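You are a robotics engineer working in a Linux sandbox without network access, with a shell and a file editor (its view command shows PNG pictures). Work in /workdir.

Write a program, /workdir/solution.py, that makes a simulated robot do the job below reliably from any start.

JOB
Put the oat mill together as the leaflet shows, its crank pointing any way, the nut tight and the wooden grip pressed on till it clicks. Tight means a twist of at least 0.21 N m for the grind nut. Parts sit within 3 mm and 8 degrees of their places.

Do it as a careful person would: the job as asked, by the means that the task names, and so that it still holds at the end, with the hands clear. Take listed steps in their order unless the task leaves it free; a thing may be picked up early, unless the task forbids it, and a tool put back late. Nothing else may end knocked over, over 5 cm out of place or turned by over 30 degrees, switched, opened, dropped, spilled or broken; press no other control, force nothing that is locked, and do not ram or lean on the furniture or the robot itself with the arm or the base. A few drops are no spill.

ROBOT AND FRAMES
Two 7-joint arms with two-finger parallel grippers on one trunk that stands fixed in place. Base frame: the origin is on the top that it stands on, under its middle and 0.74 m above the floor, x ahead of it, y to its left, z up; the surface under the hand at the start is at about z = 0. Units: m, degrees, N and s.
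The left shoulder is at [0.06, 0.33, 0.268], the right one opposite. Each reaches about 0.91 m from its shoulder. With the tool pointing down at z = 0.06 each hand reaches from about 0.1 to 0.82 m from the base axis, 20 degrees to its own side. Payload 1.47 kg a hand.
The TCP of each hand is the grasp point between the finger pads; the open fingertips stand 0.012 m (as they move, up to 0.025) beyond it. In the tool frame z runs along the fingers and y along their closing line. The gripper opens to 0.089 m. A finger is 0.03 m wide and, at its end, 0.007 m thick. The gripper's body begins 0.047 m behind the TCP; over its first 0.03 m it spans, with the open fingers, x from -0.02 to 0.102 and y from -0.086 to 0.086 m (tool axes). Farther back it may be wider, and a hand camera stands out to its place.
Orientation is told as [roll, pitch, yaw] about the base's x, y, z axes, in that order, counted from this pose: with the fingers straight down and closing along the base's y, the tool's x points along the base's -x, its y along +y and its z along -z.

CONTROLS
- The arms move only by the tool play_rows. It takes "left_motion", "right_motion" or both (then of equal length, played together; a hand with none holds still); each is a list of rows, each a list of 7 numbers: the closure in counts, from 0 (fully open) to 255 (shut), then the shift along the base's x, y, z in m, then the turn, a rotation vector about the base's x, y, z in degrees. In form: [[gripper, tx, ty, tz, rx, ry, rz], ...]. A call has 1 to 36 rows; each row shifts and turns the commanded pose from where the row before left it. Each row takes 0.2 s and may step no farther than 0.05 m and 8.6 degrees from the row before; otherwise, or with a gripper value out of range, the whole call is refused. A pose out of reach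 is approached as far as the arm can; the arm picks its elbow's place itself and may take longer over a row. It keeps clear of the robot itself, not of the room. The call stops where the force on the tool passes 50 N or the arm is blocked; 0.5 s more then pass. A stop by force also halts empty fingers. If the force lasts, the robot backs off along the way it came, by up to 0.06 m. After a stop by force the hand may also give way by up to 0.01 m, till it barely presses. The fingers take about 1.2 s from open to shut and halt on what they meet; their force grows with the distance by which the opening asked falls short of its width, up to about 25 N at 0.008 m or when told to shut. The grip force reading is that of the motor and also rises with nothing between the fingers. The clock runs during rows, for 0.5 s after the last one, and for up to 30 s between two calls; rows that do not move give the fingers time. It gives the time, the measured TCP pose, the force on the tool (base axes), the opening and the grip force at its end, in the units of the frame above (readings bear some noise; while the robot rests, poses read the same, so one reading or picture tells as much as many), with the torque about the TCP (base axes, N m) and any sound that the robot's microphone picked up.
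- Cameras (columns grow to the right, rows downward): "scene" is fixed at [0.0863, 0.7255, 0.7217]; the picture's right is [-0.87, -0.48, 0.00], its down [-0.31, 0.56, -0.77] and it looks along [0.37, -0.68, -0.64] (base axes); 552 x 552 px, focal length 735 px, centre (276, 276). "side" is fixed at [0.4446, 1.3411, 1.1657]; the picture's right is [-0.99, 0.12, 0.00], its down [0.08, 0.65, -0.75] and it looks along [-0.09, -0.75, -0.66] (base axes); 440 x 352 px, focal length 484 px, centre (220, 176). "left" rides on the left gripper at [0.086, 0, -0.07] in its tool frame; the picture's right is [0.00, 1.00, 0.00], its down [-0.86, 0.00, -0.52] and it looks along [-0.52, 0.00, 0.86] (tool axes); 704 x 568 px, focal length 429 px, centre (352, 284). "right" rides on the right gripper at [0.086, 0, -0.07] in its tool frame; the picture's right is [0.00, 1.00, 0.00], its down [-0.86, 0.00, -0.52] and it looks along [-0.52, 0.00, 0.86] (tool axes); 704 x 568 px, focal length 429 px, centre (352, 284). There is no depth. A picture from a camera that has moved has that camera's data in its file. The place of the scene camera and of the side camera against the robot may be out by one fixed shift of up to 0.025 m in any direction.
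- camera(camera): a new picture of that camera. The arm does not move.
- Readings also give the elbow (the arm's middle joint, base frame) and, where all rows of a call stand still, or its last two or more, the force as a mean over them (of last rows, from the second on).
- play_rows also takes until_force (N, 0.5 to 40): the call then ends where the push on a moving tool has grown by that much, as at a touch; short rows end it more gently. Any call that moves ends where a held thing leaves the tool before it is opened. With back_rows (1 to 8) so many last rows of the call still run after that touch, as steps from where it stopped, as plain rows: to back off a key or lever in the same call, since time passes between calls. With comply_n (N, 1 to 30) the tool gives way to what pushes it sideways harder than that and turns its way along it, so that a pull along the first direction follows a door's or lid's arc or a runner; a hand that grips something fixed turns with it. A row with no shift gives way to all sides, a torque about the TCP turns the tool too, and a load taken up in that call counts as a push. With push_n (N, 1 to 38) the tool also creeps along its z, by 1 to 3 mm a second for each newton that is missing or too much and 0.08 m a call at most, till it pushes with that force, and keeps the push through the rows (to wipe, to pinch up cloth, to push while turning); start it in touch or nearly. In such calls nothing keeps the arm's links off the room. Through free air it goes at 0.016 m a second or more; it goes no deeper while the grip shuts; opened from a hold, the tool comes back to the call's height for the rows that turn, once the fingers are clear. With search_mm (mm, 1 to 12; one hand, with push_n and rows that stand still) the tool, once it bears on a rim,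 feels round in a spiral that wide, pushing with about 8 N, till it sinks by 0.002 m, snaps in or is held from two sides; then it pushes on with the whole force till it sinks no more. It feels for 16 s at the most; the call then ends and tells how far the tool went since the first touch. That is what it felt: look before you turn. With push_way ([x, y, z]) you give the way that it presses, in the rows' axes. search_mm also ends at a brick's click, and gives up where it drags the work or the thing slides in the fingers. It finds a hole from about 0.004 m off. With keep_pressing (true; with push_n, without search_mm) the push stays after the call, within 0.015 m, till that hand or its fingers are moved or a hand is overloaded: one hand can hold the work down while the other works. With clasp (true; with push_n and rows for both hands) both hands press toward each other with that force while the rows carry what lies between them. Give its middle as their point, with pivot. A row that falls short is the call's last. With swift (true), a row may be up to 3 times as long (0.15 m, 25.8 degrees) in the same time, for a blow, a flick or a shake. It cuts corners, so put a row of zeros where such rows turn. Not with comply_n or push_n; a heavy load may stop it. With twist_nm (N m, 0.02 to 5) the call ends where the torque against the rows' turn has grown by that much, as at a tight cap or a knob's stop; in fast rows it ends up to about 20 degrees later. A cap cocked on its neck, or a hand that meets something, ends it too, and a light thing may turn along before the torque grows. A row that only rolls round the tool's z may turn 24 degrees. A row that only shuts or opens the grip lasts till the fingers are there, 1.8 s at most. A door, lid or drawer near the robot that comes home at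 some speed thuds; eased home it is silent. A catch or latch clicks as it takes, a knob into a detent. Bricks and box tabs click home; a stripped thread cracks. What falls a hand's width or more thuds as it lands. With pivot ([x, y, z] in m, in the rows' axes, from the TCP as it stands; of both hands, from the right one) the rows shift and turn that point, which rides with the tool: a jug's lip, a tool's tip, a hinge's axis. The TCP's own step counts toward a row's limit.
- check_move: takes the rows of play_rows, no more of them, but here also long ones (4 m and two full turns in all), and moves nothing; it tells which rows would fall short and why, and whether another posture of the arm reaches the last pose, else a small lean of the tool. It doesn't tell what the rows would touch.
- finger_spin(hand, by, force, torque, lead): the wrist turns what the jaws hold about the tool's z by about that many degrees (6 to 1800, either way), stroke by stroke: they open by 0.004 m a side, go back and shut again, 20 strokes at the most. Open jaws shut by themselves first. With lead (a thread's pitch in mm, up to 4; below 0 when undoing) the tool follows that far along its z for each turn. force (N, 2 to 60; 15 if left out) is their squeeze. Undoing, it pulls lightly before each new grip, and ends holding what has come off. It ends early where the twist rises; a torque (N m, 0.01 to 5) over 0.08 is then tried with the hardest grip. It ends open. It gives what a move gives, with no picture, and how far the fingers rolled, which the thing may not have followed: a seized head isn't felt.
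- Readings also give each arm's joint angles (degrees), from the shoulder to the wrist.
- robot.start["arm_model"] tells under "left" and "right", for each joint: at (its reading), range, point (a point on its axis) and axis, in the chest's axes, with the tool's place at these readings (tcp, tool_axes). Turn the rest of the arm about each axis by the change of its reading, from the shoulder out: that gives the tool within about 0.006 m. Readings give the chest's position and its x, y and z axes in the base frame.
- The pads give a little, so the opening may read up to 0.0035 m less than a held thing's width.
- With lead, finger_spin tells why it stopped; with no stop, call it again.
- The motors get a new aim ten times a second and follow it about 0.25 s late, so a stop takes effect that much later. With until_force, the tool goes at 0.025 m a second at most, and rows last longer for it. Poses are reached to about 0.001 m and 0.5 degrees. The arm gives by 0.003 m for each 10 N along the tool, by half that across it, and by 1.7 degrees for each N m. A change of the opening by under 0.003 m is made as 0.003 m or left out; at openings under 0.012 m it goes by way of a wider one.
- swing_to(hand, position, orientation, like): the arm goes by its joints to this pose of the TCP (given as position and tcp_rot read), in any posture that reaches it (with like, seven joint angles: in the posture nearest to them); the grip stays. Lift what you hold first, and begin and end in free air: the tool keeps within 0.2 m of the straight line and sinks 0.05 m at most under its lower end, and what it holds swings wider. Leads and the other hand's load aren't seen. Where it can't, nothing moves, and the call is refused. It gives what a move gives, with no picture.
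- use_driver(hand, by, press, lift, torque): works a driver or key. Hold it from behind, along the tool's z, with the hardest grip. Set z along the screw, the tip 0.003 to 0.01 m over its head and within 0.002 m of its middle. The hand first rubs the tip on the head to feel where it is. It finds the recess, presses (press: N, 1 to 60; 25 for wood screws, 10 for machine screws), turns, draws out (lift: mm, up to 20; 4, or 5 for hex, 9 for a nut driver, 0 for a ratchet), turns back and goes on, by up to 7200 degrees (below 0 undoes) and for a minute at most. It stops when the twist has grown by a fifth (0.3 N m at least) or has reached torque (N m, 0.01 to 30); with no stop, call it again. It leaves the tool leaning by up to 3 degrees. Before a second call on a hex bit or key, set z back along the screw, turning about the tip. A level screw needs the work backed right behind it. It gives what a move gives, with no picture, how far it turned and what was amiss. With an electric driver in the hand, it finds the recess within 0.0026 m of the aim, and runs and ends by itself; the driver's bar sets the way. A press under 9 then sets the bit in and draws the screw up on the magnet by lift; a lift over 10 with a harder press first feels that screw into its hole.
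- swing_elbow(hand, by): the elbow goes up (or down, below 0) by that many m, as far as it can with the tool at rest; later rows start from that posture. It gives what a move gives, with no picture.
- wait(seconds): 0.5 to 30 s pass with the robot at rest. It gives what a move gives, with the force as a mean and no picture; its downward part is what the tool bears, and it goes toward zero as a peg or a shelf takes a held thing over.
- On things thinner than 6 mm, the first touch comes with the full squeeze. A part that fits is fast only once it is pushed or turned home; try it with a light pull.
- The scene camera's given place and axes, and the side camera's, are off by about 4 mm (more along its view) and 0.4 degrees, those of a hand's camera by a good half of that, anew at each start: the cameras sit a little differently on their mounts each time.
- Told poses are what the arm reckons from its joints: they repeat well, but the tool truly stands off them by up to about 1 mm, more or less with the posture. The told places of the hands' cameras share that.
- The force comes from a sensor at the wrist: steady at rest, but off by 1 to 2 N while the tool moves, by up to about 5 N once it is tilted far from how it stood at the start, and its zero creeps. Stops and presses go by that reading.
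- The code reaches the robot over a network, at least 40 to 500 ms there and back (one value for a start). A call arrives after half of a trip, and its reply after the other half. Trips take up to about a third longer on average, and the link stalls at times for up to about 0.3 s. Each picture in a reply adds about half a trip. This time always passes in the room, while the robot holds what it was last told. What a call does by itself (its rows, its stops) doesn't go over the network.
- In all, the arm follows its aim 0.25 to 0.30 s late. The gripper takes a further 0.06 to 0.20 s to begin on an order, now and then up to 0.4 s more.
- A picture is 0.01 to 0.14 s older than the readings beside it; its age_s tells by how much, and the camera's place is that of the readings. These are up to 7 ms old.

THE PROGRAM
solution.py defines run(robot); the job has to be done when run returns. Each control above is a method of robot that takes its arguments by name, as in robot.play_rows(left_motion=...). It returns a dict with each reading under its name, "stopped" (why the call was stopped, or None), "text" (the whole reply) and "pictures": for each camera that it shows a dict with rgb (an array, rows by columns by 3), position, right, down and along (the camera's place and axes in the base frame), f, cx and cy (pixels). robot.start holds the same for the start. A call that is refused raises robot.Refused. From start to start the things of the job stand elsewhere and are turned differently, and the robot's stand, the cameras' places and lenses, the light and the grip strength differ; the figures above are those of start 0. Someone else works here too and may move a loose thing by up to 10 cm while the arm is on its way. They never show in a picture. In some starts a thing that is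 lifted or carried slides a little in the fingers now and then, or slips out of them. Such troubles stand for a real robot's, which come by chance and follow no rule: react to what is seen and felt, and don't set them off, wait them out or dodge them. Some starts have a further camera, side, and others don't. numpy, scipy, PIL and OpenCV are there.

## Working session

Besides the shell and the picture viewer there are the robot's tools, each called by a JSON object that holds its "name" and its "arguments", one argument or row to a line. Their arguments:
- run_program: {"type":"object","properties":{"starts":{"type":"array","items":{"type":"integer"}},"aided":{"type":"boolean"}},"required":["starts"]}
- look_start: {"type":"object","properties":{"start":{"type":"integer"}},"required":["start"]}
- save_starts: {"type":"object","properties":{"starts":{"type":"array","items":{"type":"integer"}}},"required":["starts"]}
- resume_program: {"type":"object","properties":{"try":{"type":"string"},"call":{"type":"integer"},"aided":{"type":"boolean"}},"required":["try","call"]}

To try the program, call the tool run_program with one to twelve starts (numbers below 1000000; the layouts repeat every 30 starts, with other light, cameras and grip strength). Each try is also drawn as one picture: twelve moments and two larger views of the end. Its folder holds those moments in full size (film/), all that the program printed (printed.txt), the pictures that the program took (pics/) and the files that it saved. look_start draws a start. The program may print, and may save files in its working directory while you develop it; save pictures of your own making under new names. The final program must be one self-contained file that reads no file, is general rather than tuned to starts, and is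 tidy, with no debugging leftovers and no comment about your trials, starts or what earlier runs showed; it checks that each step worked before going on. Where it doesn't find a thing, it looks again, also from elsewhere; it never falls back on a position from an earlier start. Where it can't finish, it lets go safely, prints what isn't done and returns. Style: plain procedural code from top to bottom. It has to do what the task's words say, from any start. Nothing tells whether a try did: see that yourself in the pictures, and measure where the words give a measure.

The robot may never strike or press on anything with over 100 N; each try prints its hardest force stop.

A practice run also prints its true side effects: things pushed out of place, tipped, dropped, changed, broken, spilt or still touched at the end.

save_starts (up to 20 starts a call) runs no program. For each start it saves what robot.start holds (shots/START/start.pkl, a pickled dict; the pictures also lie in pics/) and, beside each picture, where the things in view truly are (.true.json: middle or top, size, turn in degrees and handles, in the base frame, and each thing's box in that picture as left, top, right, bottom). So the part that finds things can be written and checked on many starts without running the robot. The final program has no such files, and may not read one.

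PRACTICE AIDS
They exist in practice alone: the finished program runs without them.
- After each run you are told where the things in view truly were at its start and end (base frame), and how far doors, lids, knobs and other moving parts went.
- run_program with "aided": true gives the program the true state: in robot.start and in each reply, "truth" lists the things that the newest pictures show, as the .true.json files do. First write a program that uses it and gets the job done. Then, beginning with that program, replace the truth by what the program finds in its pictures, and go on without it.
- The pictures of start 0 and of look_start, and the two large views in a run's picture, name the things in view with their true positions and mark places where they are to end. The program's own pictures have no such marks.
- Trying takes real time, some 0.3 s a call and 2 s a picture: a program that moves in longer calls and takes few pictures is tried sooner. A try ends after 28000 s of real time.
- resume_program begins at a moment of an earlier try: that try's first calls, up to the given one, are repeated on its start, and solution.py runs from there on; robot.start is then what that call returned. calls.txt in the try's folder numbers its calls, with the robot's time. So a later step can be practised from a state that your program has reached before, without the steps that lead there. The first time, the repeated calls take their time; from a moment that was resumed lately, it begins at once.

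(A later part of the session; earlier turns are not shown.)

```bash
cd /workdir && cat src/p5_handle.py
```

```text
# ---------------------------------------------------------------- looking round

OPEN_HAND = hand_spheres(FULL_OPENING)
SURVEY_VIEWS = ((0.33, -0.14, -90), (0.44, -0.28, 180), (0.33, -0.40, 90))


def go(robot, world, hand, routes, costs, balls, solids):
    """Swings to the beginning of the best route; gives its index, or None if there is none."""
    for _ in range(4):
        planned = plan(world, hand, routes, costs, balls, solids)
        if planned is None:
            return None
        if swing(robot, world, hand, planned[2]):
            return planned[1]
        check_hold(world)
    return None


def go_to_view(robot, world, hand, x, y, yaw, solids, height=0.42):
    """Puts the hand's camera over this place, looking down; y and yaw count as for the right hand."""
    set_opening(robot, world, hand, FULL_OPENING)
    rotations = [tool_rotation(SIDE[hand] * (yaw + off), 18) for off in (0, -10, 10, -25, 25)]
    routes = [[(np.array([x, SIDE[hand] * y, height]) - R @ CAMERA_ON_TOOL, R)] for R in rotations]
    return go(robot, world, hand, routes, np.array([0, 0, 0, 0.5, 0.5]), OPEN_HAND, solids) is not None


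def park(robot, world, hand):
    """Takes an empty hand up and to its own side."""
    if hand not in world["parked"] and go_to_view(robot, world, hand, *SURVEY_VIEWS[2], solids_of(world)):
        world["parked"].add(hand)


def survey(robot, world, hand, solids, aside=0.0):
    """Pictures of this hand's half of the table from three sides."""
    pictures = []
    for x, y, yaw in SURVEY_VIEWS:
        if go_to_view(robot, world, hand, x - abs(aside), y + aside, yaw, solids):
            pictures.append(take_picture(robot, world, hand))
    world["parked"].add(hand)
    return pictures


def table_spots(world):
    middle = np.mean([position for position, _ in world["boards"]], 0)
    return grid((0.33, middle[1]), 0.28, 0.56, 0.004)


def look_round(robot, world):
    """Finds the room, the stand and the parts."""
    unknown_room = fixed_solids() + [
        block((0.3, 0, 0.09), np.eye(3), (2, 2, 0.18)), block((0.75, 0, 0.1), np.eye(3), (0.35, 2, 0.36)),
        block((0.3, -1.0, 0.5), np.eye(3), (3, 1, 2)), block((1.15, 0, 0.5), np.eye(3), (1, 3, 2)),
        block((0.9, 0, 1.2), np.eye(3), (1, 3, 1))]
    pictures = {hand: [] for hand in HANDS}
    for aside in (0.0, 0.05):
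        for hand in HANDS:
            pictures[hand] += survey(robot, world, hand, unknown_room, aside)
        if all(pictures.values()) and read_room(world, pictures):
            break
    else:
        raise Trouble("the parts boards are not found")
    every = pictures["left"] + pictures["right"]
    for name in ("stand", "pan", "hopper", "runner", "bed", "crank", "sleeve", "nut", "collar", "grip"):
        score, pose = search(world, name, every, table_spots(world))
        log("survey", name, world["dbg"][:3], pose and pose[0], pose and pose[1][:, 2])  #DBG
        if score > FAINT:
            world["poses"][name] = pose
            note_evidence(world, name, every, score)
    calibrate(world)
    if "stand" not in world["poses"]:
        find_again(robot, world, "stand")


def note_evidence(world, name, pictures, score):
    """Keeps clear pictures of a part that stands level, for working out how the cameras sit."""
    pose = world["poses"][name]
    if score > 0.7 and is_level(pose) and len(world["evidence"]) < 22:
        world["evidence"].append({"form": PARTS[name]["form"], "pose": pose, "pictures": pictures,
                                  "firm": stiffness((0.005, 0.005, 0.0001), (0.02, 0.02, 4))})


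def calibrate(world):
    if "resumed" in world: return  #DBG
    fit(world, world["evidence"], [0.002, 0.0015, 0.001], calibrate=True)
    for body in world["evidence"]:
        for picture in body["pictures"]:
            picture["cache"].clear()
    log("  mounts", [(world["mount"][h][0] * 1000, np.degrees(rotvec(world["mount"][h][1]))) for h in HANDS])  #DBG


def stack_solids(world):
    """What has been put on the stand so far."""
    return [solid for name in world["mill"][1:] for solid in placed(PARTS[name]["solids"], world["poses"][name])]


def look_at_mill(world, pictures):
    """Brings the mill's place up to date; tells how far it has moved, or None if it isn't seen."""
    form = shape(FOOT, PAN_RIM, SHAFT) if "pan" in world["mill"] else PARTS["stand"]["form"]
    position, R = world["poses"]["stand"]
    spots = grid(position, 0.111, 0.111, 0.003)
    support, views = edge_support(world, pictures, form, spots, np.tile(R, (len(spots), 1, 1)), 0.002)
    support *= np.minimum(views / min(len(pictures), 2) / 0.5, 1)
    results = []
    for start, bonus in ((position, 0.1), (spots[np.argmax(support)], 0.0)):
        body = {"form": form, "pose": (start, R), "pictures": pictures, "firm": stiffness((0.005, 0.005, 0.0003), 0.02)}
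        fit(world, [body], [0.003, 0.002, 0.0015, 0.001])
        score, views = edge_support(world, pictures, form, body["pose"][0][None], R[None], 0.0006)
        results.append((score[0] * min(views[0] / 0.3, 1) + bonus, (body["pose"][0] - position) * (1, 1, 0)))
    score, moved = max(results, key=lambda result: result[0])
    log("  mill", [(round(float(s), 2), (m * 1000).round(1)) for s, m in results])  #DBG
    if score < 0.3:
        return None
    for name in world["mill"]:
        world["poses"][name] = shifted(world["poses"][name], moved)
    return np.linalg.norm(moved)


def search_any_way(world, name, pictures, spots):
    """Looks for a part lying as usual, then on the shaft, then tumbled."""
    best = search(world, name, pictures, spots)
    if name != "stand" and "stand" in world["poses"]:
        best = max(best, search_shaft(world, name, pictures), key=lambda result: result[0])
    if best[0] < 0.62:
        score, pose = search(world, name, pictures, spots, any_way=True)
        best = max(best, (score - 0.06, pose), key=lambda result: result[0])
    return best


def find_again(robot, world, name):
    """Surveys the table anew for a part that is not where it was."""
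    if name in world["poses"]:
        world["last seen"][name] = world["poses"].pop(name)[0]
    last = world["last seen"].get(name, EY if name in ("pan", "bed", "runner") else -EY)
    first = "left" if last[1] > 0 else "right"
    best = (0.0, None)
    for aside in (0.0, 0.06):
        for hand in (first, other_hand(first)):
            park(robot, world, other_hand(hand))
            pictures = survey(robot, world, hand, solids_of(world) + [block((0.3, 0, 0), np.eye(3), (2, 2, 0.2))], aside)
            if name != "stand":
                look_at_mill(world, pictures)
            best = max(best, search_any_way(world, name, pictures, table_spots(world)), key=lambda result: result[0])
            log("find again", name, hand, round(best[0], 2), best[1] and (best[1][0].round(3), best[1][1][:, 2].round(2)), truly(world, name, best[1]))  #DBG
            if best[0] > 0.55:
                break
        if best[0] > FAINT:
            world["poses"][name] = best[1]
            return
    raise Trouble("the %s is not found" % PARTS[name]["title"])


def look_at(world, name, pictures):
    """Brings a loose part's pose up to date from close pictures; tells how well it fits."""
    known = world["poses"][name]
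    for picture in pictures:
        picture["hidden by"] = []
    if on_shaft(world, name):
        look_at_mill(world, pictures)
        score, pose = search_shaft(world, name, pictures)
    else:
        score, pose = polish(world, name, pictures, known)
        if score < 0.7 or name == "grip":
            near = search(world, name, pictures, grid(middle_of(name, known), 0.012, 0.012, 0.003))
            score, pose = max((score, pose), near, key=lambda result: result[0])
    if score < 0.5:
        wide = search_any_way(world, name, pictures, grid(middle_of(name, known), 0.13, 0.13, 0.004))
        score, pose = max((score, pose), wide, key=lambda result: result[0])
    if pose is not None:  #DBG
        log("  look at", name, round(score, 2), (pose[0] * 1000).round(1), pose[1][:, 2].round(2), round(heading(pose[1][:, 0]), 1), "moved", round(np.linalg.norm(middle_of(name, pose) - middle_of(name, known)) * 1000, 1), truly(world, name, pose))  #DBG
        show(world, pictures[-1:], PARTS[name]["form"], pose, name)  #DBG
    if score > FAINT:
        world["poses"][name] = pose
    return score


# ---------------------------------------------------------------- picking up and setting down

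def width_of(name):
    return 2 * PARTS[name]["held"][0]


def gape_for(name):
    return width_of(name) + 0.018


def holds_of(name):
    """Ways to hold a part: the tool's pose in the part's frame, the lean from the part's axis, and a cost."""
    _, low, high = PARTS[name]["held"]
    tip, line_of_touch = fingertip(width_of(name)), np.linspace(low, high, 25) - (low + high) / 2
    holds = []
    for lean in (*range(-180, -30, 10), *range(-30, 40, 5), *range(40, 180, 10)):
        R = tool_rotation(0, lean)
        for x in (-0.009, -0.005, 0, 0.005, 0.009):
            for depth in (-0.001, 0.001, 0.0028, 0.0045, 0.007, 0.01, 0.014):
                touch = np.array([x, 0, tip - depth]) + line_of_touch[:, None] * R[2]
                bite = np.mean((np.abs(touch[:, 0]) < 0.014) & (touch[:, 2] < tip - 0.0005)) * (high - low)
                if bite > 0.003:
                    cost = 0.008 / bite + abs(x) * 40 + abs(depth - 0.01) * 25
                    holds.append(((EZ * (low + high) / 2 - R @ (x, 0, tip - depth), R), lean, cost))
    return holds


def room_for(tools, balls, solids):
    if not len(tools):
        return np.zeros(0)
    return hand_clearance(np.array([p for p, _ in tools]), np.array([R for _, R in tools]), balls, solids)


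def is_floor(solid):
    return solid["centre"][2] + solid["half"][2] < 0.0101 and solid["half"][0] > 0.1


def fitting_costs(world, name, holds):
    """What it costs to put the part into the mill with each hold; infinite where that won't do."""
    stack = [solid for below in world["mill"] for solid in placed(PARTS[below]["solids"][:3 if below != "crank" else 1],
                                                                  world["poses"][below])]
    seat = seat_of(world, name)
    room = room_for([compose(seat, hold) for hold, _, _ in holds], hand_spheres(width_of(name) + 0.008),
                    stack if name != "grip" else placed(PARTS["crank"]["solids"], world["poses"]["crank"]))
    leans = np.array([lean for _, lean, _ in holds])
    least, most = {"nut": (0, 0), "grip": (-10, 10), "sleeve": (-20, 30), "collar": (-35, 50)}.get(name, (-35, 40))
    fine = (room > 0.0015) & (leans >= least) & (leans <= most)
    if name == "nut":
        fine &= np.array([abs(hold[0][0]) < 0.001 for hold, _, _ in holds])
    return np.where(fine, np.maximum(leans / 40, -leans / 20) + np.maximum(0.005 - room, 0) * 300, np.inf)


def setting_tilts(name, holds, upside_down):
    """For each hold, the best tilt at which the part can be let go on the table, and what that costs."""
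    costs, tilts = np.full(len(holds), np.inf), np.zeros(len(holds))
    choices = [(tilt, 5.5 + (tilt / 9) ** 2) for tilt in (0, -6, 6, -12, 12, -18, 18)]
    choices += [(s * tilt, 10 + ((tilt - 90) / 15) ** 2) for s in (-1, 1) for tilt in (75, 90, 100, 110)] * upside_down
    for tilt, cost in choices:
        R = turn(EY, tilt)
        pose = (-EZ * (hull_of(name) @ R[2]).min(), R)
        room = room_for([compose(pose, hold) for hold, _, _ in holds], hand_spheres(width_of(name)), fixed_solids()[:1])
        leans = np.array([wrap(lean + tilt) for _, lean, _ in holds])
        total = cost + ((leans - 8) / 45) ** 4 + np.where((room > 0.0012) & (leans > -45) & (leans < 62), 0, np.inf)
        tilts[total < costs], costs = tilt, np.minimum(costs, total)
    return tilts, costs


def way_up(R):
    """The direction nearest to the vertical in which open fingers come away from what is between them."""
    return unit(EZ - R[:, 1] * R[2, 1])


def turned_over(name, pose):
    return compose(pose, (EZ * PARTS[name]["height"], turn(EY, 180)))


def holds_at(world, name, pose):
    """The holds of a part in this pose that the hand can take from above and that lead on."""
    holds = holds_of(name)
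    fitting = fitting_costs(world, name, holds)
    setting = setting_tilts(name, holds, bool(pose[1][2, 2] < -0.35))[1]
    if name == "nut" and not is_level(pose):
        fitting[:] = np.inf
    useful = [(hold, fit_cost, set_cost) for hold, fit_cost, set_cost in zip(holds, fitting, setting)
              if min(fit_cost, set_cost) < np.inf]
    options = []
    for spin in {"sleeve": range(0, 360, 90), "crank": (0, 180)}.get(name, range(0, 360, 15)):
        frame = compose(pose, (np.zeros(3), turn(EZ, spin)))
        for (hold, lean, cost), fit_cost, set_cost in useful:
            tool = compose(frame, hold)
            if tool[1][2, 2] < -0.45 and abs(tool[1][2, 1]) < 0.45:
                cost += min(fit_cost, set_cost) + abs(tool[1][2, 1]) * 2 + max(tool[1][2, 2] + 0.85, 0) * 3
                options.append({"tool": tool, "cost": cost, "direct": fit_cost <= set_cost, "pose": pose,
                                "kind": (spin, lean, pose is world["poses"][name])})
    return options


def grasps_for(world, name):
    """Tool poses that take the part where it lies, with their costs, and whether each can put it straight into the mill."""
    pose, others = world["poses"][name], solids_of(world, name)
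    poses = [pose] + [turned_over(name, pose)] * (name in REVERSIBLE)
    options = [option for way in poses if len(poses) == 1 or way[1][2, 2] > -0.5 for option in holds_at(world, name, way)]
    shut = room_for([option["tool"] for option in options], hand_spheres(width_of(name)), others)
    options, shut = [option for option, room in zip(options, shut) if room > 0.0012], shut[shut > 0.0012]
    tools = [option["tool"] for option in options]
    floors = [solid for solid in others if is_floor(solid)]
    around = [solid for solid in solids_of(world) if not is_floor(solid)]
    best = {}
    for margin, handicap in ((0.018, 0.0), (0.009, 2.0)):
        gaping = hand_spheres(width_of(name) + margin)
        room = np.min([room_for([shifted(tool, way_up(tool[1]) * up) for tool in tools], gaping, around)
                       for up in (0, 0.012, 0.025, 0.045, 0.07)], 0)
        low = np.minimum(shut, room_for(tools, gaping, floors))
        crowding = np.maximum(0.006 - room, 0) * 400 + np.maximum(0.0025 - low, 0) * 250 + handicap
        crowding += np.maximum(0.005 - room_for(tools, gaping, world["cloth"]), 0) * 120
        for option, extra in zip(options, np.where((room > 0.001) & (low > 0.0012), crowding, np.inf)):
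            if option["cost"] + extra < best.get(option["kind"], {"cost": np.inf})["cost"]:
                best[option["kind"]] = dict(option, cost=option["cost"] + extra, gape=width_of(name) + margin)
        if len(best) > 20:
            break
    least = min((option["cost"] for option in best.values()), default=0)
< truncated lines 297-364 >
... > 0.012)
        costs = np.array([abs(off) / 40 + lean / 20 for off, lean in views])
        if len(free) and go(robot, world, hand, [[tools[k]] for k in free], costs[free], OPEN_HAND, solids) is not None:
            set_opening(robot, world, hand, FULL_OPENING)
            pictures = still_true(world, name, pictures, take_picture(robot, world, hand))
    return pictures


def still_true(world, name, pictures, new):
    """Looks at a part in a new picture and those of the earlier ones in which it lies at the same place."""
    if pictures:
        known = world["poses"][name]
        score = look_at(world, name, pictures + [new])
        if min(merit_of(world, name, [picture], world["poses"][name]) for picture in pictures + [new]) > max(0.5 * score, 0.25):
            world["score"] = score
            return pictures + [new]
        world["poses"][name] = known
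    world["score"] = look_at(world, name, [new])
    return [new] if world["score"] > FAINT else []


def give_up_lead(robot, world, name):
    """The part is not where it was thought to be."""
    place = middle_of(name, world["poses"][name])
    world["false leads"].setdefault(name, []).append(tube(place, np.eye(3), 0.006, 0.1))
    find_again(robot, world, name)


def pushes_for(world, name):
    """Routes of shut fingers that push a part to where it has more room, and their costs."""
    pose, balls = world["poses"][name], hand_spheres(0)
    hull, others = hull_of(name) @ pose[1].T + pose[0], solids_of(world, name)
    centre = hull.mean(0)
    ground = ground_height(world, centre[None])[0]
    blocking = [solid for solid in others if not is_floor(solid) or solid["centre"][2] > ground]
    now = clearance(hull[None], 0, blocking)[0]
    funnel = np.vstack([ring(r, z, (0, 1), (0, 1), count=16)[:, :3] for r, z in ((0.022, 0.005), (0.04, 0.01), (0.07, 0.04))])
    routes, costs = [], []
    for way, length in ((turn(EZ, a) @ EX, length) for a in range(0, 360, 15) for length in (0.025, 0.05, 0.08, 0.11)):
        end = centre + way * length
        sweep = clearance(hull + np.linspace(0, length, 12)[:, None, None] * way, 0, blocking).min()
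        crowding = np.mean(clearance((end * (1, 1, 0) + EZ * ground + funnel)[:, None], 0, blocking + world["cloth"]) < 0.004)
        cost = crowding * 30 + length * 8 + max(min(now, 0.002) - sweep - 0.001, 0) * 700
        cost += np.linalg.norm(np.maximum(np.abs(end[:2] - (0.35, 0)) - (0.1, 0.36), 0)) * 30
        behind = centre + way * (((hull - centre) @ way).min() - 0.014)
        for yaw, lean, high in ((y, l, h) for y in (0, 90, 180, 270) for l in (0, 20, 40) for h in (0.003, 0.0125)):
            R = tool_rotation(heading(way) + yaw, lean)
            start = behind * (1, 1, 0) - R[:, 2] * fingertip(0) - way * 0.009 * (yaw % 180 == 0)
            start += EZ * (ground + high - (balls[:, :3] @ R[2] - balls[:, 3]).min() - start[2])
            if ground + high < hull[:, 2].max() - 0.001:
                routes.append([(start + EZ * 0.06, R), (start, R), (start + way * (length + 0.005), R)])
                costs.append(cost + lean / 40 + high * 100 + 0.5 * (yaw % 180 == 0))
    room = np.min([room_for([shifted(route[1], (route[k][0] - route[1][0]) * share) for route in routes], balls, solids)
                   for k, solids in ((0, solids_of(world)), (2, others)) for share in (0, 0.3, 0.6, 1)], 0)
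    fine = np.flatnonzero(room > 0.001)
    return [routes[k] for k in fine], np.array(costs)[fine] + np.maximum(0.003 - room[fine], 0) * 300


def push_clear(robot, world, name):
    """Pushes a part that the fingers can't get round to where it has more room."""
    routes, costs = pushes_for(world, name)
    near = "left" if world["poses"][name][0][1] > 0 else "right"
    for hand in (near, other_hand(near)) * (len(routes) > 0 and not on_shaft(world, name)):
        park(robot, world, other_hand(hand))
        index = go(robot, world, hand, routes, costs, OPEN_HAND, solids_of(world))
        if index is not None:
            _, start, end = routes[index]
            log(" push", name, start[0], end[0], costs[index])  #DBG
            set_fingers(robot, world, hand, 0)
            if not move(robot, world, hand, start, 0.005, until_force=6):
                move(robot, world, hand, end, 0.004, until_force=8)
            rise(robot, world, hand, 0.08)
            break
    world["last seen"][name] = world["poses"].pop(name)[0]
    raise Trouble("the fingers can't get round the %s" % PARTS[name]["title"])


def reach_round(robot, world, name):
    """Brings open fingers round a part, looking on the way; gives the hand and the grasp, or None to begin again."""
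    pictures = [] if on_shaft(world, name) or is_level(world["poses"][name]) else inspect(robot, world, name)
    arrived = go_over(robot, world, name)
    if arrived is None:
        return push_clear(robot, world, name)
    hand, grasp = arrived
    pictures = still_true(world, name, pictures, take_picture(robot, world, hand))
    if not pictures:
        return give_up_lead(robot, world, name)
    if is_level(world["poses"][name]):
        pictures = pictures[-1:]
    grasp = same_grasp(world, name, grasp)
    if grasp is None:
        return None
    posture = joints_of(world, hand)
    world["closure"][hand] = closure_for(grasp["gape"])
    stop = move(robot, world, hand, over(grasp, 0.04), 0.012)
    pictures = still_true(world, name, pictures, take_picture(robot, world, hand))
    score = world["score"]
    if not stop and len(pictures) > 1:
        if not on_shaft(world, name):
            note_evidence(world, name, pictures, score)
            calibrate(world)
            world["poses"][name] = polish(world, name, pictures, world["poses"][name], 0.001)[1]
        grasp = same_grasp(world, name, grasp)
        if grasp:
            world["closure"][hand], world["poses"][name] = closure_for(grasp["gape"]), grasp["pose"]
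            stop = move(robot, world, hand, over(grasp, 0.03), 0.012) or \
                move(robot, world, hand, over(grasp, 0.003), 0.004, until_force=6) or \
                move(robot, world, hand, grasp["tool"])
            last = take_picture(robot, world, hand)
            shown = merit(world, name, [last], *(a[None] for a in world["poses"][name]), 0.0015)[0]
            log("  at grasp", stop, round(shown, 2), force_on(world, hand))  #DBG
            show(world, [last], PARTS[name]["form"], world["poses"][name], name + "_at")  #DBG
            if not stop and shown > 0.5 * score:
                return hand, grasp
    world["barred"][hand] += [posture] * bool(stop)
    rise(robot, world, hand, 0.06)
    return None


def rise(robot, world, hand, height):
    tool = world["aim"][hand]
    move(robot, world, hand, shifted(tool, (way_up(tool[1]) if world["held"] is None else EZ) * height), 0.012)


def is_holding(world):
    held = world["held"]
    return abs(opening_of(world, held["hand"]) - width_of(held["name"]) + 0.001) < 0.0045


def check_hold(world):
    if world["held"] and not is_holding(world):
        raise Trouble("the %s is not in the fingers" % PARTS[world["held"]["name"]]["title"])


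def pick_up(robot, world, name, hand):
    """Shuts the fingers that stand round a part, and lifts it."""
    lift = lift_for(world, name)
    set_fingers(robot, world, hand, 0)
    position, R = compose(invert(tool_pose(world, hand)), world["poses"][name])
    axis = unit(R[:, 2] * (1, 0, 1))
    middle = middle_of(name, (position, R)) * (1, 0, 1)
    R = turn(np.cross(R[:, 2], axis) + 1e-9, angle_between(R[:, 2], axis)) @ R
    world["held"] = {"name": name, "hand": hand, "pose": (middle - axis * PARTS[name]["height"] / 2, R),
                     "sure": is_level(world["poses"][name])}
    log("  closed", opening_of(world, hand), force_on(world, hand), "hold", world["held"]["pose"][0] * 1000, "was y", position[1] * 1000)  #DBG
    check_hold(world)
    move(robot, world, hand, shifted(world["aim"][hand], EZ * 0.02), 0.005)
    rise(robot, world, hand, lift - 0.02)
    log("  lifted", opening_of(world, hand), force_on(world, hand))  #DBG
    check_hold(world)
    world["false leads"].pop(name, None)


def in_tool_frame(picture):
    return dict(picture, told=compose(invert(picture["tool"]), picture["told"]), tool=(np.zeros(3), np.eye(3)))


def look_in_hand(world, pictures):
    """Measures how the held part sits in the fingers."""
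    held = world["held"]
    name, (position, R) = held["name"], held["pose"]
    form, pictures = PARTS[name]["form"], [dict(in_tool_frame(picture), **{"hidden by": []}) for picture in pictures]
    pivot = position + R[:, 2] * np.mean(PARTS[name]["held"][1:])
    about = np.stack([np.cross(EY, R[:, 2]), EY, R[:, 2]], 1)
    results = []
    for across, handicap in (((0,), 0.0), (np.arange(-0.01, 0.0101, 0.0015), 0.15 if held["sure"] else 0.05)):
        slides = np.array([(x, z, pitch) for x in across for z in np.arange(-0.016, 0.0081, 0.001)
                           for pitch in range(-42, 43, 6)])
        turns = from_rotvec(np.radians(slides[:, 2:]) * EY)
        positions = pivot + turns @ (position - pivot) + slides[:, :1] * about[:, 0] + slides[:, 1:2] * about[:, 2]
        support = edge_support(world, pictures[-1:], form, positions, turns @ R, 0.0006)[0]
        k = np.argmax(support - np.linalg.norm(slides * (12, 8, 0.003), axis=1))
        body = {"form": form, "pose": (positions[k], turns[k] @ R), "pictures": pictures,
                "firm": stiffness((0.0006 if handicap else 0.00015, 0.0002, 0.001), (0.1, 2 if slides[k, 2] else 0.3, 2), about)}
        fit(world, [body], [0.0015, 0.0015])
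        if PARTS[name]["sides"] == 4 and name != "sleeve":
            body["pose"] = best_spin(world, name, pictures, body["pose"])
        fit(world, [body], [0.0012, 0.0008, 0.0008])
        score = edge_support(world, pictures, form, body["pose"][0][None], body["pose"][1][None], 0.0003)[0][0]
        results.append((score - handicap, body["pose"]))
        log("  in hand", handicap, round(score, 2), (body["pose"][0] - position) @ about * 1000, np.degrees(rotvec(body["pose"][1] @ R.T)) @ about)  #DBG
        if score > 0.75 and held["sure"]:
            break
    score, held["pose"] = max(results, key=lambda result: result[0])
    show(world, pictures[-1:], form, held["pose"], name + "_hand")  #DBG
    return score


def tool_for(world, pose):
    """The tool's pose that puts the held part there."""
    return compose(pose, invert(world["held"]["pose"]))


def held_pose(world):
    return compose(tool_pose(world, world["held"]["hand"]), world["held"]["pose"])


def loaded_hand(world):
    """Spheres that cover the hand and what it holds."""
    held = world["held"]
    points = hull_of(held["name"]) @ held["pose"][1].T + held["pose"][0]
    return np.vstack([hand_spheres(width_of(held["name"])), np.column_stack([points, np.full(len(points), 0.004)])])


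def present_hold(world):
    """The held part's hold in the terms of holds_of, and the turn of the part about its axis in it."""
    position, R = invert(world["held"]["pose"])
    spin = turn(EZ, heading(R[:, 1]) - 90)
    position, R = spin.T @ position, spin.T @ R
    return ((position, R), math.degrees(math.atan2(R[2, 0], -R[0, 0])), 0.0), spin


def free_spots(world, name):
    """Level places with room round them, and what each costs."""
    hand = world["held"]["hand"]
    spots = grid((0.33, -0.2 * SIDE[hand]), 0.12, 0.22, 0.02)
    reach = np.linalg.norm(hull_of(name)[:, :2], axis=1).max()
    tall = [solid for solid in solids_of(world, name) + world["cloth"] if not is_floor(solid)]
    room = clearance((spots + 0.018 * EZ)[:, None], reach, tall)
    edge = np.min([np.abs(outside_board(spots, board)) for board in world["boards"]], 0) - reach
    from_shoulder = np.linalg.norm((spots - world["model"][hand]["point"][0])[:, :2], axis=1)
    costs = np.maximum(0.07 - room, 0) * 30 + np.maximum(0.03 - edge, 0) * 40 + np.abs(from_shoulder - 0.34) * 4
    costs[(room < 0.012) | (edge < 0.004)] = np.inf
    chosen = []
    while len(chosen) < 7 and costs.min() < np.inf:
        k = np.argmin(costs)
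        chosen.append((spots[k], costs[k]))
        costs[np.linalg.norm(spots - spots[k], axis=1) < 0.05] = np.inf
    return chosen


def lower(robot, world, hand, depth, step, force):
    """Goes straight down till it is that deep or meets something; tells whether it did meet something."""
    count = max(1, math.ceil(depth / step))
    stop = play(robot, world, hand, [[world["closure"][hand], 0, 0, -float(depth) / count, 0, 0, 0]] * count, until_force=force)
    log("    lower", round(depth, 4), stop, force_on(world, hand), world["held"] and held_pose(world)[0] * 1000)  #DBG
    check_hold(world)
    return bool(stop)


def let_go(robot, world, height, margin=0.014):
    """Opens the fingers and takes the hand straight up."""
    held = world["held"]
    world["poses"][held["name"]] = held_pose(world)
    set_fingers(robot, world, held["hand"], width_of(held["name"]) + margin)
    world["held"] = None
    rise(robot, world, held["hand"], height)


def set_down(robot, world):
    """Stands the held part on a free place, as upright as the hold allows."""
    name, hand = world["held"]["name"], world["held"]["hand"]
    look_in_hand(world, [take_picture(robot, world, hand)])
    hold, spin = present_hold(world)
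    tilts, cost = setting_tilts(name, [hold], bool(abs(hold[1]) > 70))
    tilt = tilts[0] if cost[0] < np.inf else np.clip(hold[1], -20, 35) - hold[1]
    routes, costs, solids = [], [], solids_of(world, name)
    for spot, spot_cost in free_spots(world, name):
        rotations = np.array([turn(EZ, yaw) @ turn(EY, tilt) @ spin.T for yaw in range(0, 360, 30)])
        tools = [tool_for(world, pose) for pose in zip(at_rest(world, name, np.tile(spot, (12, 1)), rotations), rotations)]
        room = np.min([room_for([shifted(tool, EZ * up) for tool in tools], hand_spheres(gape_for(name)), solids)
                       for up in (0.002, 0.03, 0.06)], 0)
        routes += [[shifted(tool, EZ * up) for up in (0.07, 0.035, 0)] for tool, free in zip(tools, room) if free > 0]
        costs += [spot_cost] * int(np.sum(room > 0))
    log(" set down", name, "lean", round(hold[1]), "tilt", tilt, len(routes))  #DBG
    index = go(robot, world, hand, routes, np.array(costs), loaded_hand(world), solids) if routes else None
    if index is None:
        raise Trouble("there is no place for the %s" % PARTS[name]["title"])
    check_hold(world)
    move(robot, world, hand, shifted(routes[index][-1], EZ * 0.025), 0.015)
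    lower(robot, world, hand, 0.02, 0.004, 5) or lower(robot, world, hand, 0.009, 0.001, 3)
    let_go(robot, world, 0.07, 0.018)
    position, R = world["poses"][name]
    rested = upright_to(R[:, 2]).T @ R if R[2, 2] > 0.8 else R
    world["poses"][name] = at_rest(world, name, middle_of(name, (position, R))[None], rested[None])[0], rested
    look_at(world, name, [take_picture(robot, world, hand)])
```

```bash
cd /workdir && cat src/p6_job.py
```

```text
# ---------------------------------------------------------------- putting the parts on

NUT_TWIST = 0.28
NUT_LEAD = 0.00125


def target_of(name):
    """The part whose top a part goes over, and the height at which they meet."""
    if name in ("runner", "hopper", "crank"):
        return "sleeve", 0.141
    return {"pan": ("stand", 0.056), "grip": ("crank", 0.153)}.get(name, ("stand", SHAFT_TIP))


def aim_for(world, name, pictures):
    """The point, and for a square the turn, at which the held part has to enter."""
    target, _ = target_of(name)
    body = {"form": PARTS[target]["form"], "pose": world["poses"][target], "pictures": pictures,
            "firm": stiffness((0.002, 0.002, 0.0005), (0.02, 0.02, 3))}
    if target == "sleeve":
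        body["form"] = SLEEVE_TOP
        body["pose"] = best_spin(world, "sleeve", pictures, body["pose"])
    elif target == "crank":
        rotations = np.array([turn(EZ, yaw) for yaw in range(0, 360, 2)])
        support = merit(world, "crank", pictures, np.tile(body["pose"][0], (180, 1)), rotations, 0.0015)
        body["pose"] = body["pose"][0], rotations[np.argmax(support)]
    elif name != "pan":
        body["form"] = SHAFT
    fit(world, [body], [0.002, 0.0015, 0.001, 0.0007])
    support = edge_support(world, pictures, body["form"], body["pose"][0][None], body["pose"][1][None], 0.0004)[0][0]
    log("  aim", target, round(support, 2), body["pose"][0] * 1000, (body["pose"][0] - world["poses"][target][0]) * 1000, round(heading(body["pose"][1][:, 0]), 1), round(heading(world["poses"][target][1][:, 0]), 1))  #DBG
    show(world, pictures, body["form"], body["pose"], name + "_aim")  #DBG
    world["poses"][target] = body["pose"][0] * (1, 1, 0) + EZ * world["poses"][target][0][2], body["pose"][1]
    point = compose(body["pose"], (CRANK_PIN, np.eye(3)))[0] if target == "crank" else body["pose"][0]
    return point * (1, 1, 0), heading(body["pose"][1][:, 0])


def fitting_route(world, name, yaw):
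    """The tool's poses for two looks at the mill, over it and at the seat."""
    seat = seat_of(world, name, yaw)
    high = tool_for(world, shifted(seat, EZ * (SHAFT_TIP + 0.014 - seat[0][2])))
    back, side = unit(high[1][:, 0] * (-1, -1, 0)) * (PARTS[name]["radius"] + 0.028), high[1][:, 1] * 0.033
    down, lean = tool_for(world, seat), present_hold(world)[0][1]
    looking = high[0], turn(high[1][:, 1], (12 - lean) * (lean < -7)) @ high[1]
    return [shifted(looking, back + side), shifted(looking, back - side), high, shifted(down, (high[0] - down[0]) / 2), down]


def go_to_mill(robot, world, name):
    """Carries the held part over the mill and measures both; gives the part's pose at the height of the table."""
    hand = world["held"]["hand"]
    for _ in range(4):
        square = target_of(name)[0] == "sleeve"
        yaws = heading(world["poses"]["sleeve"][1][:, 0]) + np.arange(0, 360, 90) if square else np.arange(0, 360, 15)
        routes, solids = [fitting_route(world, name, yaw) for yaw in yaws], solids_of(world, name)
        room = np.min([room_for([route[k] for route in routes], hand_spheres(width_of(name) + 0.006), solids)
                       for k in range(5)], 0)
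        log("  fitting room", room.max().round(4), "lean", round(present_hold(world)[0][1], 1))  #DBG
        fine = np.flatnonzero(room > 0.0005)
        index = go(robot, world, hand, [routes[k] for k in fine], np.maximum(0.004 - room[fine], 0) * 300,
                   loaded_hand(world), solids) if len(fine) else None
        if index is None:
            raise Trouble("the %s can't be put on with this hold" % PARTS[name]["title"])
        route, yaw = routes[fine[index]], yaws[fine[index]]
        check_hold(world)
        pictures = [take_picture(robot, world, hand)]
        move(robot, world, hand, route[1], 0.02)
        check_hold(world)
        pictures.append(take_picture(robot, world, hand))
        before, seat = world["held"]["pose"], seat_of(world, name)[0]
        look_in_hand(world, pictures)
        slid = difference(world["held"]["pose"], before)
        for picture in pictures:
            picture["hidden by"] = placed(PARTS[name]["solids"], compose(picture["tool"], world["held"]["pose"]), 0.002) + stack_solids(world)
        moved = look_at_mill(world, pictures)
        if moved is None:
            raise Trouble("the mill is not where it was")
        if moved < 0.012 and np.linalg.norm(slid * (1, 1, 1, 0.06, 0.06, 0.06)) < 0.006:
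            point, facing = aim_for(world, name, pictures)
            if square:
                yaw = facing + 90 * round(wrap(heading(held_pose(world)[1][:, 0]) - facing) / 90)
            if np.linalg.norm((point - seat)[:2]) < 0.015:
                return point, turn(EZ, yaw)
    raise Trouble("the %s can't be lined up" % PARTS[name]["title"])


def feel_in(robot, world, hand):
    """Lets the tool feel for the hole."""
    play(robot, world, hand, [[world["closure"][hand], 0, 0, 0, 0, 0, 0]] * 2, push_n=8, search_mm=3.5, push_way=[0, 0, -1])
    log("    SEARCH", [l for l in world["reading"]["text"].split("\n") if not l.startswith(("left", "chest", "right", "t:"))], held_pose(world)[0] * 1000)  #DBG
    check_hold(world)


def height_of_held(world):
    return held_pose(world)[0][2]


def enter(robot, world, name, aim):
    """Brings the held part's hole onto what goes into it; tells whether it has gone in."""
    hand, entry = world["held"]["hand"], target_of(name)[1]
    move(robot, world, hand, tool_for(world, shifted(aim, EZ * (SHAFT_TIP + 0.012))), 0.02)
    if entry < SHAFT_TIP and name != "grip":
        move(robot, world, hand, tool_for(world, shifted(aim, EZ * (SHAFT_TIP + 0.005))))
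        if lower(robot, world, hand, height_of_held(world) - entry - 0.006, 0.004, 5):
            return False
    move(robot, world, hand, tool_for(world, shifted(aim, EZ * (entry + 0.003))), 0.012)
    if lower(robot, world, hand, 0.011, 0.001, 3.5) and height_of_held(world) > entry - 0.005:
        feel_in(robot, world, hand)
    return height_of_held(world) < entry - 0.004


def slide_home(robot, world, name):
    """Lowers a part that has gone in till it rests; tells whether that is at its seat."""
    hand, seat = world["held"]["hand"], PARTS[name]["seat"]
    for _ in range(4):
        if height_of_held(world) > seat + 0.006:
            lower(robot, world, hand, height_of_held(world) - seat - 0.004, 0.003, 7)
        if height_of_held(world) < seat + 0.008:
            lower(robot, world, hand, max(height_of_held(world) - seat + 0.003, 0.002), 0.001, 3.5)
        if height_of_held(world) < seat + 0.0022:
            return True
    return False


def tighten(robot, world, hand):
    """Turns the nut, which is on the shaft and between the fingers, till it is tight."""
    start, nut = world["aim"][hand], world["poses"]["nut"]
    for _ in range(6):
        take_reply(world, robot.finger_spin(hand=hand, by=720, force=15, torque=NUT_TWIST, lead=NUT_LEAD * 1000))
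        raw(world, "spin")  #DBG
        world["aim"][hand], world["closure"][hand] = tool_pose(world, hand), closure_for(opening_of(world, hand))
        position, R = world["aim"][hand]
        world["poses"]["nut"] = shifted(nut, EZ * (position[2] - start[0][2]))
        stop, above = world["reading"]["stopped"] or "", world["poses"]["nut"][0][2] - PARTS["nut"]["seat"]
        log("  spin", stop, world["reading"]["fingers rolled"], position * 1000, R[:, 2], round(above * 1000, 1), world["heard"])  #DBG
        if stop or above < -0.004:
            break
        move(robot, world, hand, (position, upright_to(-R[:, 2]).T @ R))
    rise(robot, world, hand, 0.05)
    look_at(world, "nut", [take_picture(robot, world, hand)])
    if "torque asked for" not in stop or not is_seated(world, "nut"):
        raise Trouble("the grind nut is not tight")
    world["fast"].add("nut")


def has_clicked(world):
    return any(sound in world["heard"] for sound in ("snap", "click"))


def press_home(robot, world):
    """Presses the grip, which sits on its pin, with shut fingertips till it clicks."""
    top = world["poses"]["grip"][0] + EZ * (PARTS["grip"]["height"] + fingertip(0))
    routes = [[(top + EZ * up, tool_rotation(yaw)) for up in (0.035, 0)] for yaw in range(0, 360, 15)]
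    for hand in sorted(HANDS, key=lambda hand: hand in world["parked"]):
        park(robot, world, other_hand(hand))
        if go(robot, world, hand, routes, np.zeros(len(routes)), OPEN_HAND, solids_of(world)) is not None:
            break
    else:
        raise Trouble("the wooden grip is out of reach")
    if look_at(world, "grip", [take_picture(robot, world, hand)]) < FAINT or not has_gone_in(world, "grip"):
        world["last seen"]["grip"] = world["poses"].pop("grip")[0]
        raise Trouble("the wooden grip is not on its pin")
    set_fingers(robot, world, hand, 0)
    top = world["poses"]["grip"][0] + EZ * (PARTS["grip"]["height"] + fingertip(0))
    move(robot, world, hand, (top + EZ * 0.007, world["aim"][hand][1]), 0.01)
    rest = force_on(world, hand)
    if lower(robot, world, hand, 0.014, 0.001, 3):
        for _ in range(16):
            push = force_on(world, hand) - rest
            log("  press", push, tool_pose(world, hand)[0] * 1000, world["heard"])  #DBG
            if has_clicked(world) or push[2] > 42:
                world["fast"].add("grip")
                break
            move(robot, world, hand, shifted(world["aim"][hand], push * (0.0004, 0.0004, 0) - 0.003 * EZ), 0.0012)
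    rise(robot, world, hand, 0.08)
    set_fingers(robot, world, hand, FULL_OPENING)
    if look_at(world, "grip", [take_picture(robot, world, hand)]) < FAINT or not is_seated(world, "grip"):
        world["fast"].discard("grip")
    if "grip" not in world["fast"]:
        raise Trouble("the wooden grip has not clicked")


def put_on(robot, world, name):
    hand = world["held"]["hand"]
    for _ in range(3):
        aim = go_to_mill(robot, world, name)
        world["heard"] = ""
        if enter(robot, world, name, aim):
            if name == "nut":
                lower(robot, world, hand, 0.006, 0.001, 3)
                world["poses"]["nut"], world["held"] = held_pose(world), None
                dump(world, "nut_on")  #DBG
                return tighten(robot, world, hand)
            if slide_home(robot, world, name) or name == "grip":
                let_go(robot, world, SHAFT_TIP + 0.025 - PARTS[name]["seat"])
                if look_at(world, name, [take_picture(robot, world, hand)]) < FAINT:
                    find_again(robot, world, name)
                return
        world["held"]["sure"] = False
        rise(robot, world, hand, SHAFT_TIP + 0.015 - height_of_held(world))
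    raise Trouble("the %s does not go on" % PARTS[name]["title"])


def is_seated(world, name):
    position, R = world["poses"][name]
    return on_shaft(world, name) and abs(position[2] - PARTS[name]["seat"]) < 0.003 and R[2, 2] > 0.99


def has_gone_in(world, name):
    """Whether a part needs no more carrying."""
    if name in ("nut", "grip"):
        return on_shaft(world, name) and world["poses"][name][0][2] < target_of(name)[1] - 0.003
    return is_seated(world, name)


def free_hands(robot, world):
    """After a mishap: puts down what is still held, and takes the hands up."""
    held = world["held"]
    if held and is_holding(world):
        try:
            rise(robot, world, held["hand"], max(SHAFT_TIP + 0.015 - height_of_held(world), 0))
            set_down(robot, world)
        except Trouble as trouble:
            print("Mishap:", trouble)
    if world["held"] and not is_holding(world):
        world["last seen"][held["name"]] = held_pose(world)[0]
        del world["poses"][held["name"]]
        world["held"] = None
        set_fingers(robot, world, held["hand"], gape_for(held["name"]))
    for hand in HANDS:
        height = tool_pose(world, hand)[0][2]
        if world["held"] is None and height < 0.2:
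            rise(robot, world, hand, 0.22 - height)


def advance(robot, world, name):
    """Does the next thing that a part needs; tells whether it is finished."""
    if world["held"]:
        put_on(robot, world, name)
    elif name not in world["poses"]:
        find_again(robot, world, name)
    elif not has_gone_in(world, name) or name == "nut" and name not in world["fast"]:
        hand, grasp = reach_round(robot, world, name) or (None, None)
        if hand and name == "nut" and has_gone_in(world, name):
            tighten(robot, world, hand)
        elif hand and has_gone_in(world, name):
            rise(robot, world, hand, SHAFT_TIP + 0.025 - PARTS[name]["seat"])
        elif hand:
            pick_up(robot, world, name, hand)
            if not grasp["direct"]:
                set_down(robot, world)
    elif name == "grip" and name not in world["fast"]:
        press_home(robot, world)
    else:
        return True
    return False


def fit_part(robot, world, name):
    """Gets one part into its place, taking up the thread again after a mishap."""
    mishaps = []
    for _ in range(48):
        try:
            if advance(robot, world, name):
                world["mill"].append(name)
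                world["barred"] = {hand: [] for hand in HANDS}
                world["poses"][name] = seat_of(world, name, heading(world["poses"][name][1][:, 0]))
                return
        except (Trouble, robot.Refused) as trouble:
            mishaps.append(str(trouble))
            if mishaps.count(str(trouble)) > 6:
                raise Trouble(str(trouble))
            print("Mishap:", trouble)
            log("MISHAP", trouble)  #DBG
            free_hands(robot, world)
            world["mishaps"] = world.get("mishaps", 0) + 1; dump(world, "mishap%d" % world["mishaps"])  #DBG
    raise Trouble("the %s is not in its place" % PARTS[name]["title"])


def dump(world, tag):  #DBG
    log("DUMP", tag, "t", world["reading"]["t"])  #DBG
    pickle.dump(dict(world, evidence=[], reading={k: v for k, v in world["reading"].items() if k != "pictures"}), open("world_%s.pkl" % tag, "wb"))  #DBG


def run(robot):
    world = new_world(robot) if not RESUME else dict(pickle.loads(RESUME), resumed=True)  #DBG
    if "experiment" in globals(): return experiment(robot, world)  #DBG
    #REL world = new_world(robot)
    try:
        if not RESUME: look_round(robot, world)  #DBG
        #REL look_round(robot, world)
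        for name in ORDER:
            if name in world["mill"]: continue  #DBG
            log("=====", name, "t", world["reading"]["t"])  #DBG
            dump(world, name)  #DBG
            fit_part(robot, world, name)
        print("The oat mill is put together.")
    except Trouble as trouble:
        free_hands(robot, world)
        print("Stopped, as %s. Not done: %s." % (
            trouble, ", ".join(PARTS[name]["title"] for name in ORDER if name not in world["mill"])))
    if world["held"]:
        lower(robot, world, world["held"]["hand"], height_of_held(world), 0.004, 5)
        let_go(robot, world, 0.1)
    for hand in HANDS:
        park(robot, world, hand)


RESUME = None  #DBG
```

```bash
cd /workdir && sed -n 292,368p src/p5_handle.py
```

```text
            if option["cost"] + extra < best.get(option["kind"], {"cost": np.inf})["cost"]:
                best[option["kind"]] = dict(option, cost=option["cost"] + extra, gape=width_of(name) + margin)
        if len(best) > 20:
            break
    least = min((option["cost"] for option in best.values()), default=0)
    return [dict(option, least=least) for option in best.values()]


def lift_for(world, name):
    """How far a part is raised straight up before the arm swings."""
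    return SHAFT_TIP + 0.015 - world["poses"][name][0][2] if on_shaft(world, name) else 0.085


def go_over(robot, world, name):
    """Brings the better hand over the part; gives that hand and the grasp that it has in view, or None."""
    grasps = grasps_for(world, name)
    if not grasps:
        return None
    lift = max(lift_for(world, name), 0.06)
    routes = [[over(grasp, up) for up in (lift, lift / 2, 0)] for grasp in grasps]
    costs, solids = np.array([grasp["cost"] for grasp in grasps]), solids_of(world)
    near = "left" if world["poses"][name][0][1] > 0 else "right"
    choice = None
    for hand, opening, handicap in ((near, FULL_OPENING, 0.0), (near, gape_for(name), 0.5),
                                    (other_hand(near), FULL_OPENING, 1.5)):
        if choice is None or choice[0] > costs.min() + handicap + 2.5:
            park(robot, world, other_hand(hand))
            planned = plan(world, hand, routes, costs + handicap, hand_spheres(opening), solids)
            if planned and (choice is None or planned[0] < choice[0]):
                choice = (*planned, hand, opening)
    if choice is None:
        return None
    _, index, path, hand, opening = choice
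    log(" grasp", name, hand, grasps[index]["kind"], "direct", grasps[index]["direct"], round(grasps[index]["cost"], 2), "of", len(grasps), "total", round(choice[0], 2), path[-1].round(), opening)  #DBG
    park(robot, world, other_hand(hand))
    set_opening(robot, world, hand, opening)
    path = joint_path(world, hand, path[-1], hand_spheres(opening), solids)
    if not path or not swing(robot, world, hand, path):
        raise Trouble("the arm does not get over the %s" % PARTS[name]["title"])
    return hand, grasps[index]


def same_grasp(world, name, grasp):
    """The grasp that is most like a planned one, now that the part is known better; None if there is none."""
    best, least, grasps = None, np.inf, grasps_for(world, name)
    if grasps and min(other["cost"] for other in grasps) < grasp["least"] - 3:
        return None
    for other in grasps:
        change = difference(other["tool"], grasp["tool"])
        shift, spin = np.linalg.norm(change[:3]), np.degrees(np.linalg.norm(change[3:]))
        if shift < 0.02 and spin < 17 and other["cost"] < grasp["cost"] + 1.5 and other["cost"] + spin / 12 < least:
            best, least = other, other["cost"] + spin / 12
    return best


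def over(grasp, up):
    return shifted(grasp["tool"], way_up(grasp["tool"][1]) * up)


def is_level(pose):
    return pose[1][2, 2] > 0.9999


def inspect(robot, world, name):
    """Close pictures from both ends of a part that lies askew."""
    pose, solids, pictures = world["poses"][name], solids_of(world), []
    hand = "left" if pose[0][1] > 0 else "right"
    park(robot, world, other_hand(hand))
    for end in (0, 180):
        views = [(off, lean) for off in range(-60, 61, 20) for lean in (0, 15, 30)]
        rotations = [tool_rotation(heading(pose[1][:, 2]) + end + off, lean) for off, lean in views]
        tools = [(middle_of(name, pose) - R[:, 2] * 0.085, R) for R in rotations]
        free = np.flatnonzero(room_for(tools, OPEN_HAND, solids) > 0.012)
        costs = np.array([abs(off) / 40 + lean / 20 for off, lean in views])
        if len(free) and go(robot, world, hand, [[tools[k]] for k in free], costs[free], OPEN_HAND, solids) is not None:
            set_opening(robot, world, hand, FULL_OPENING)
            pictures = still_true(world, name, pictures, take_picture(robot, world, hand))
```

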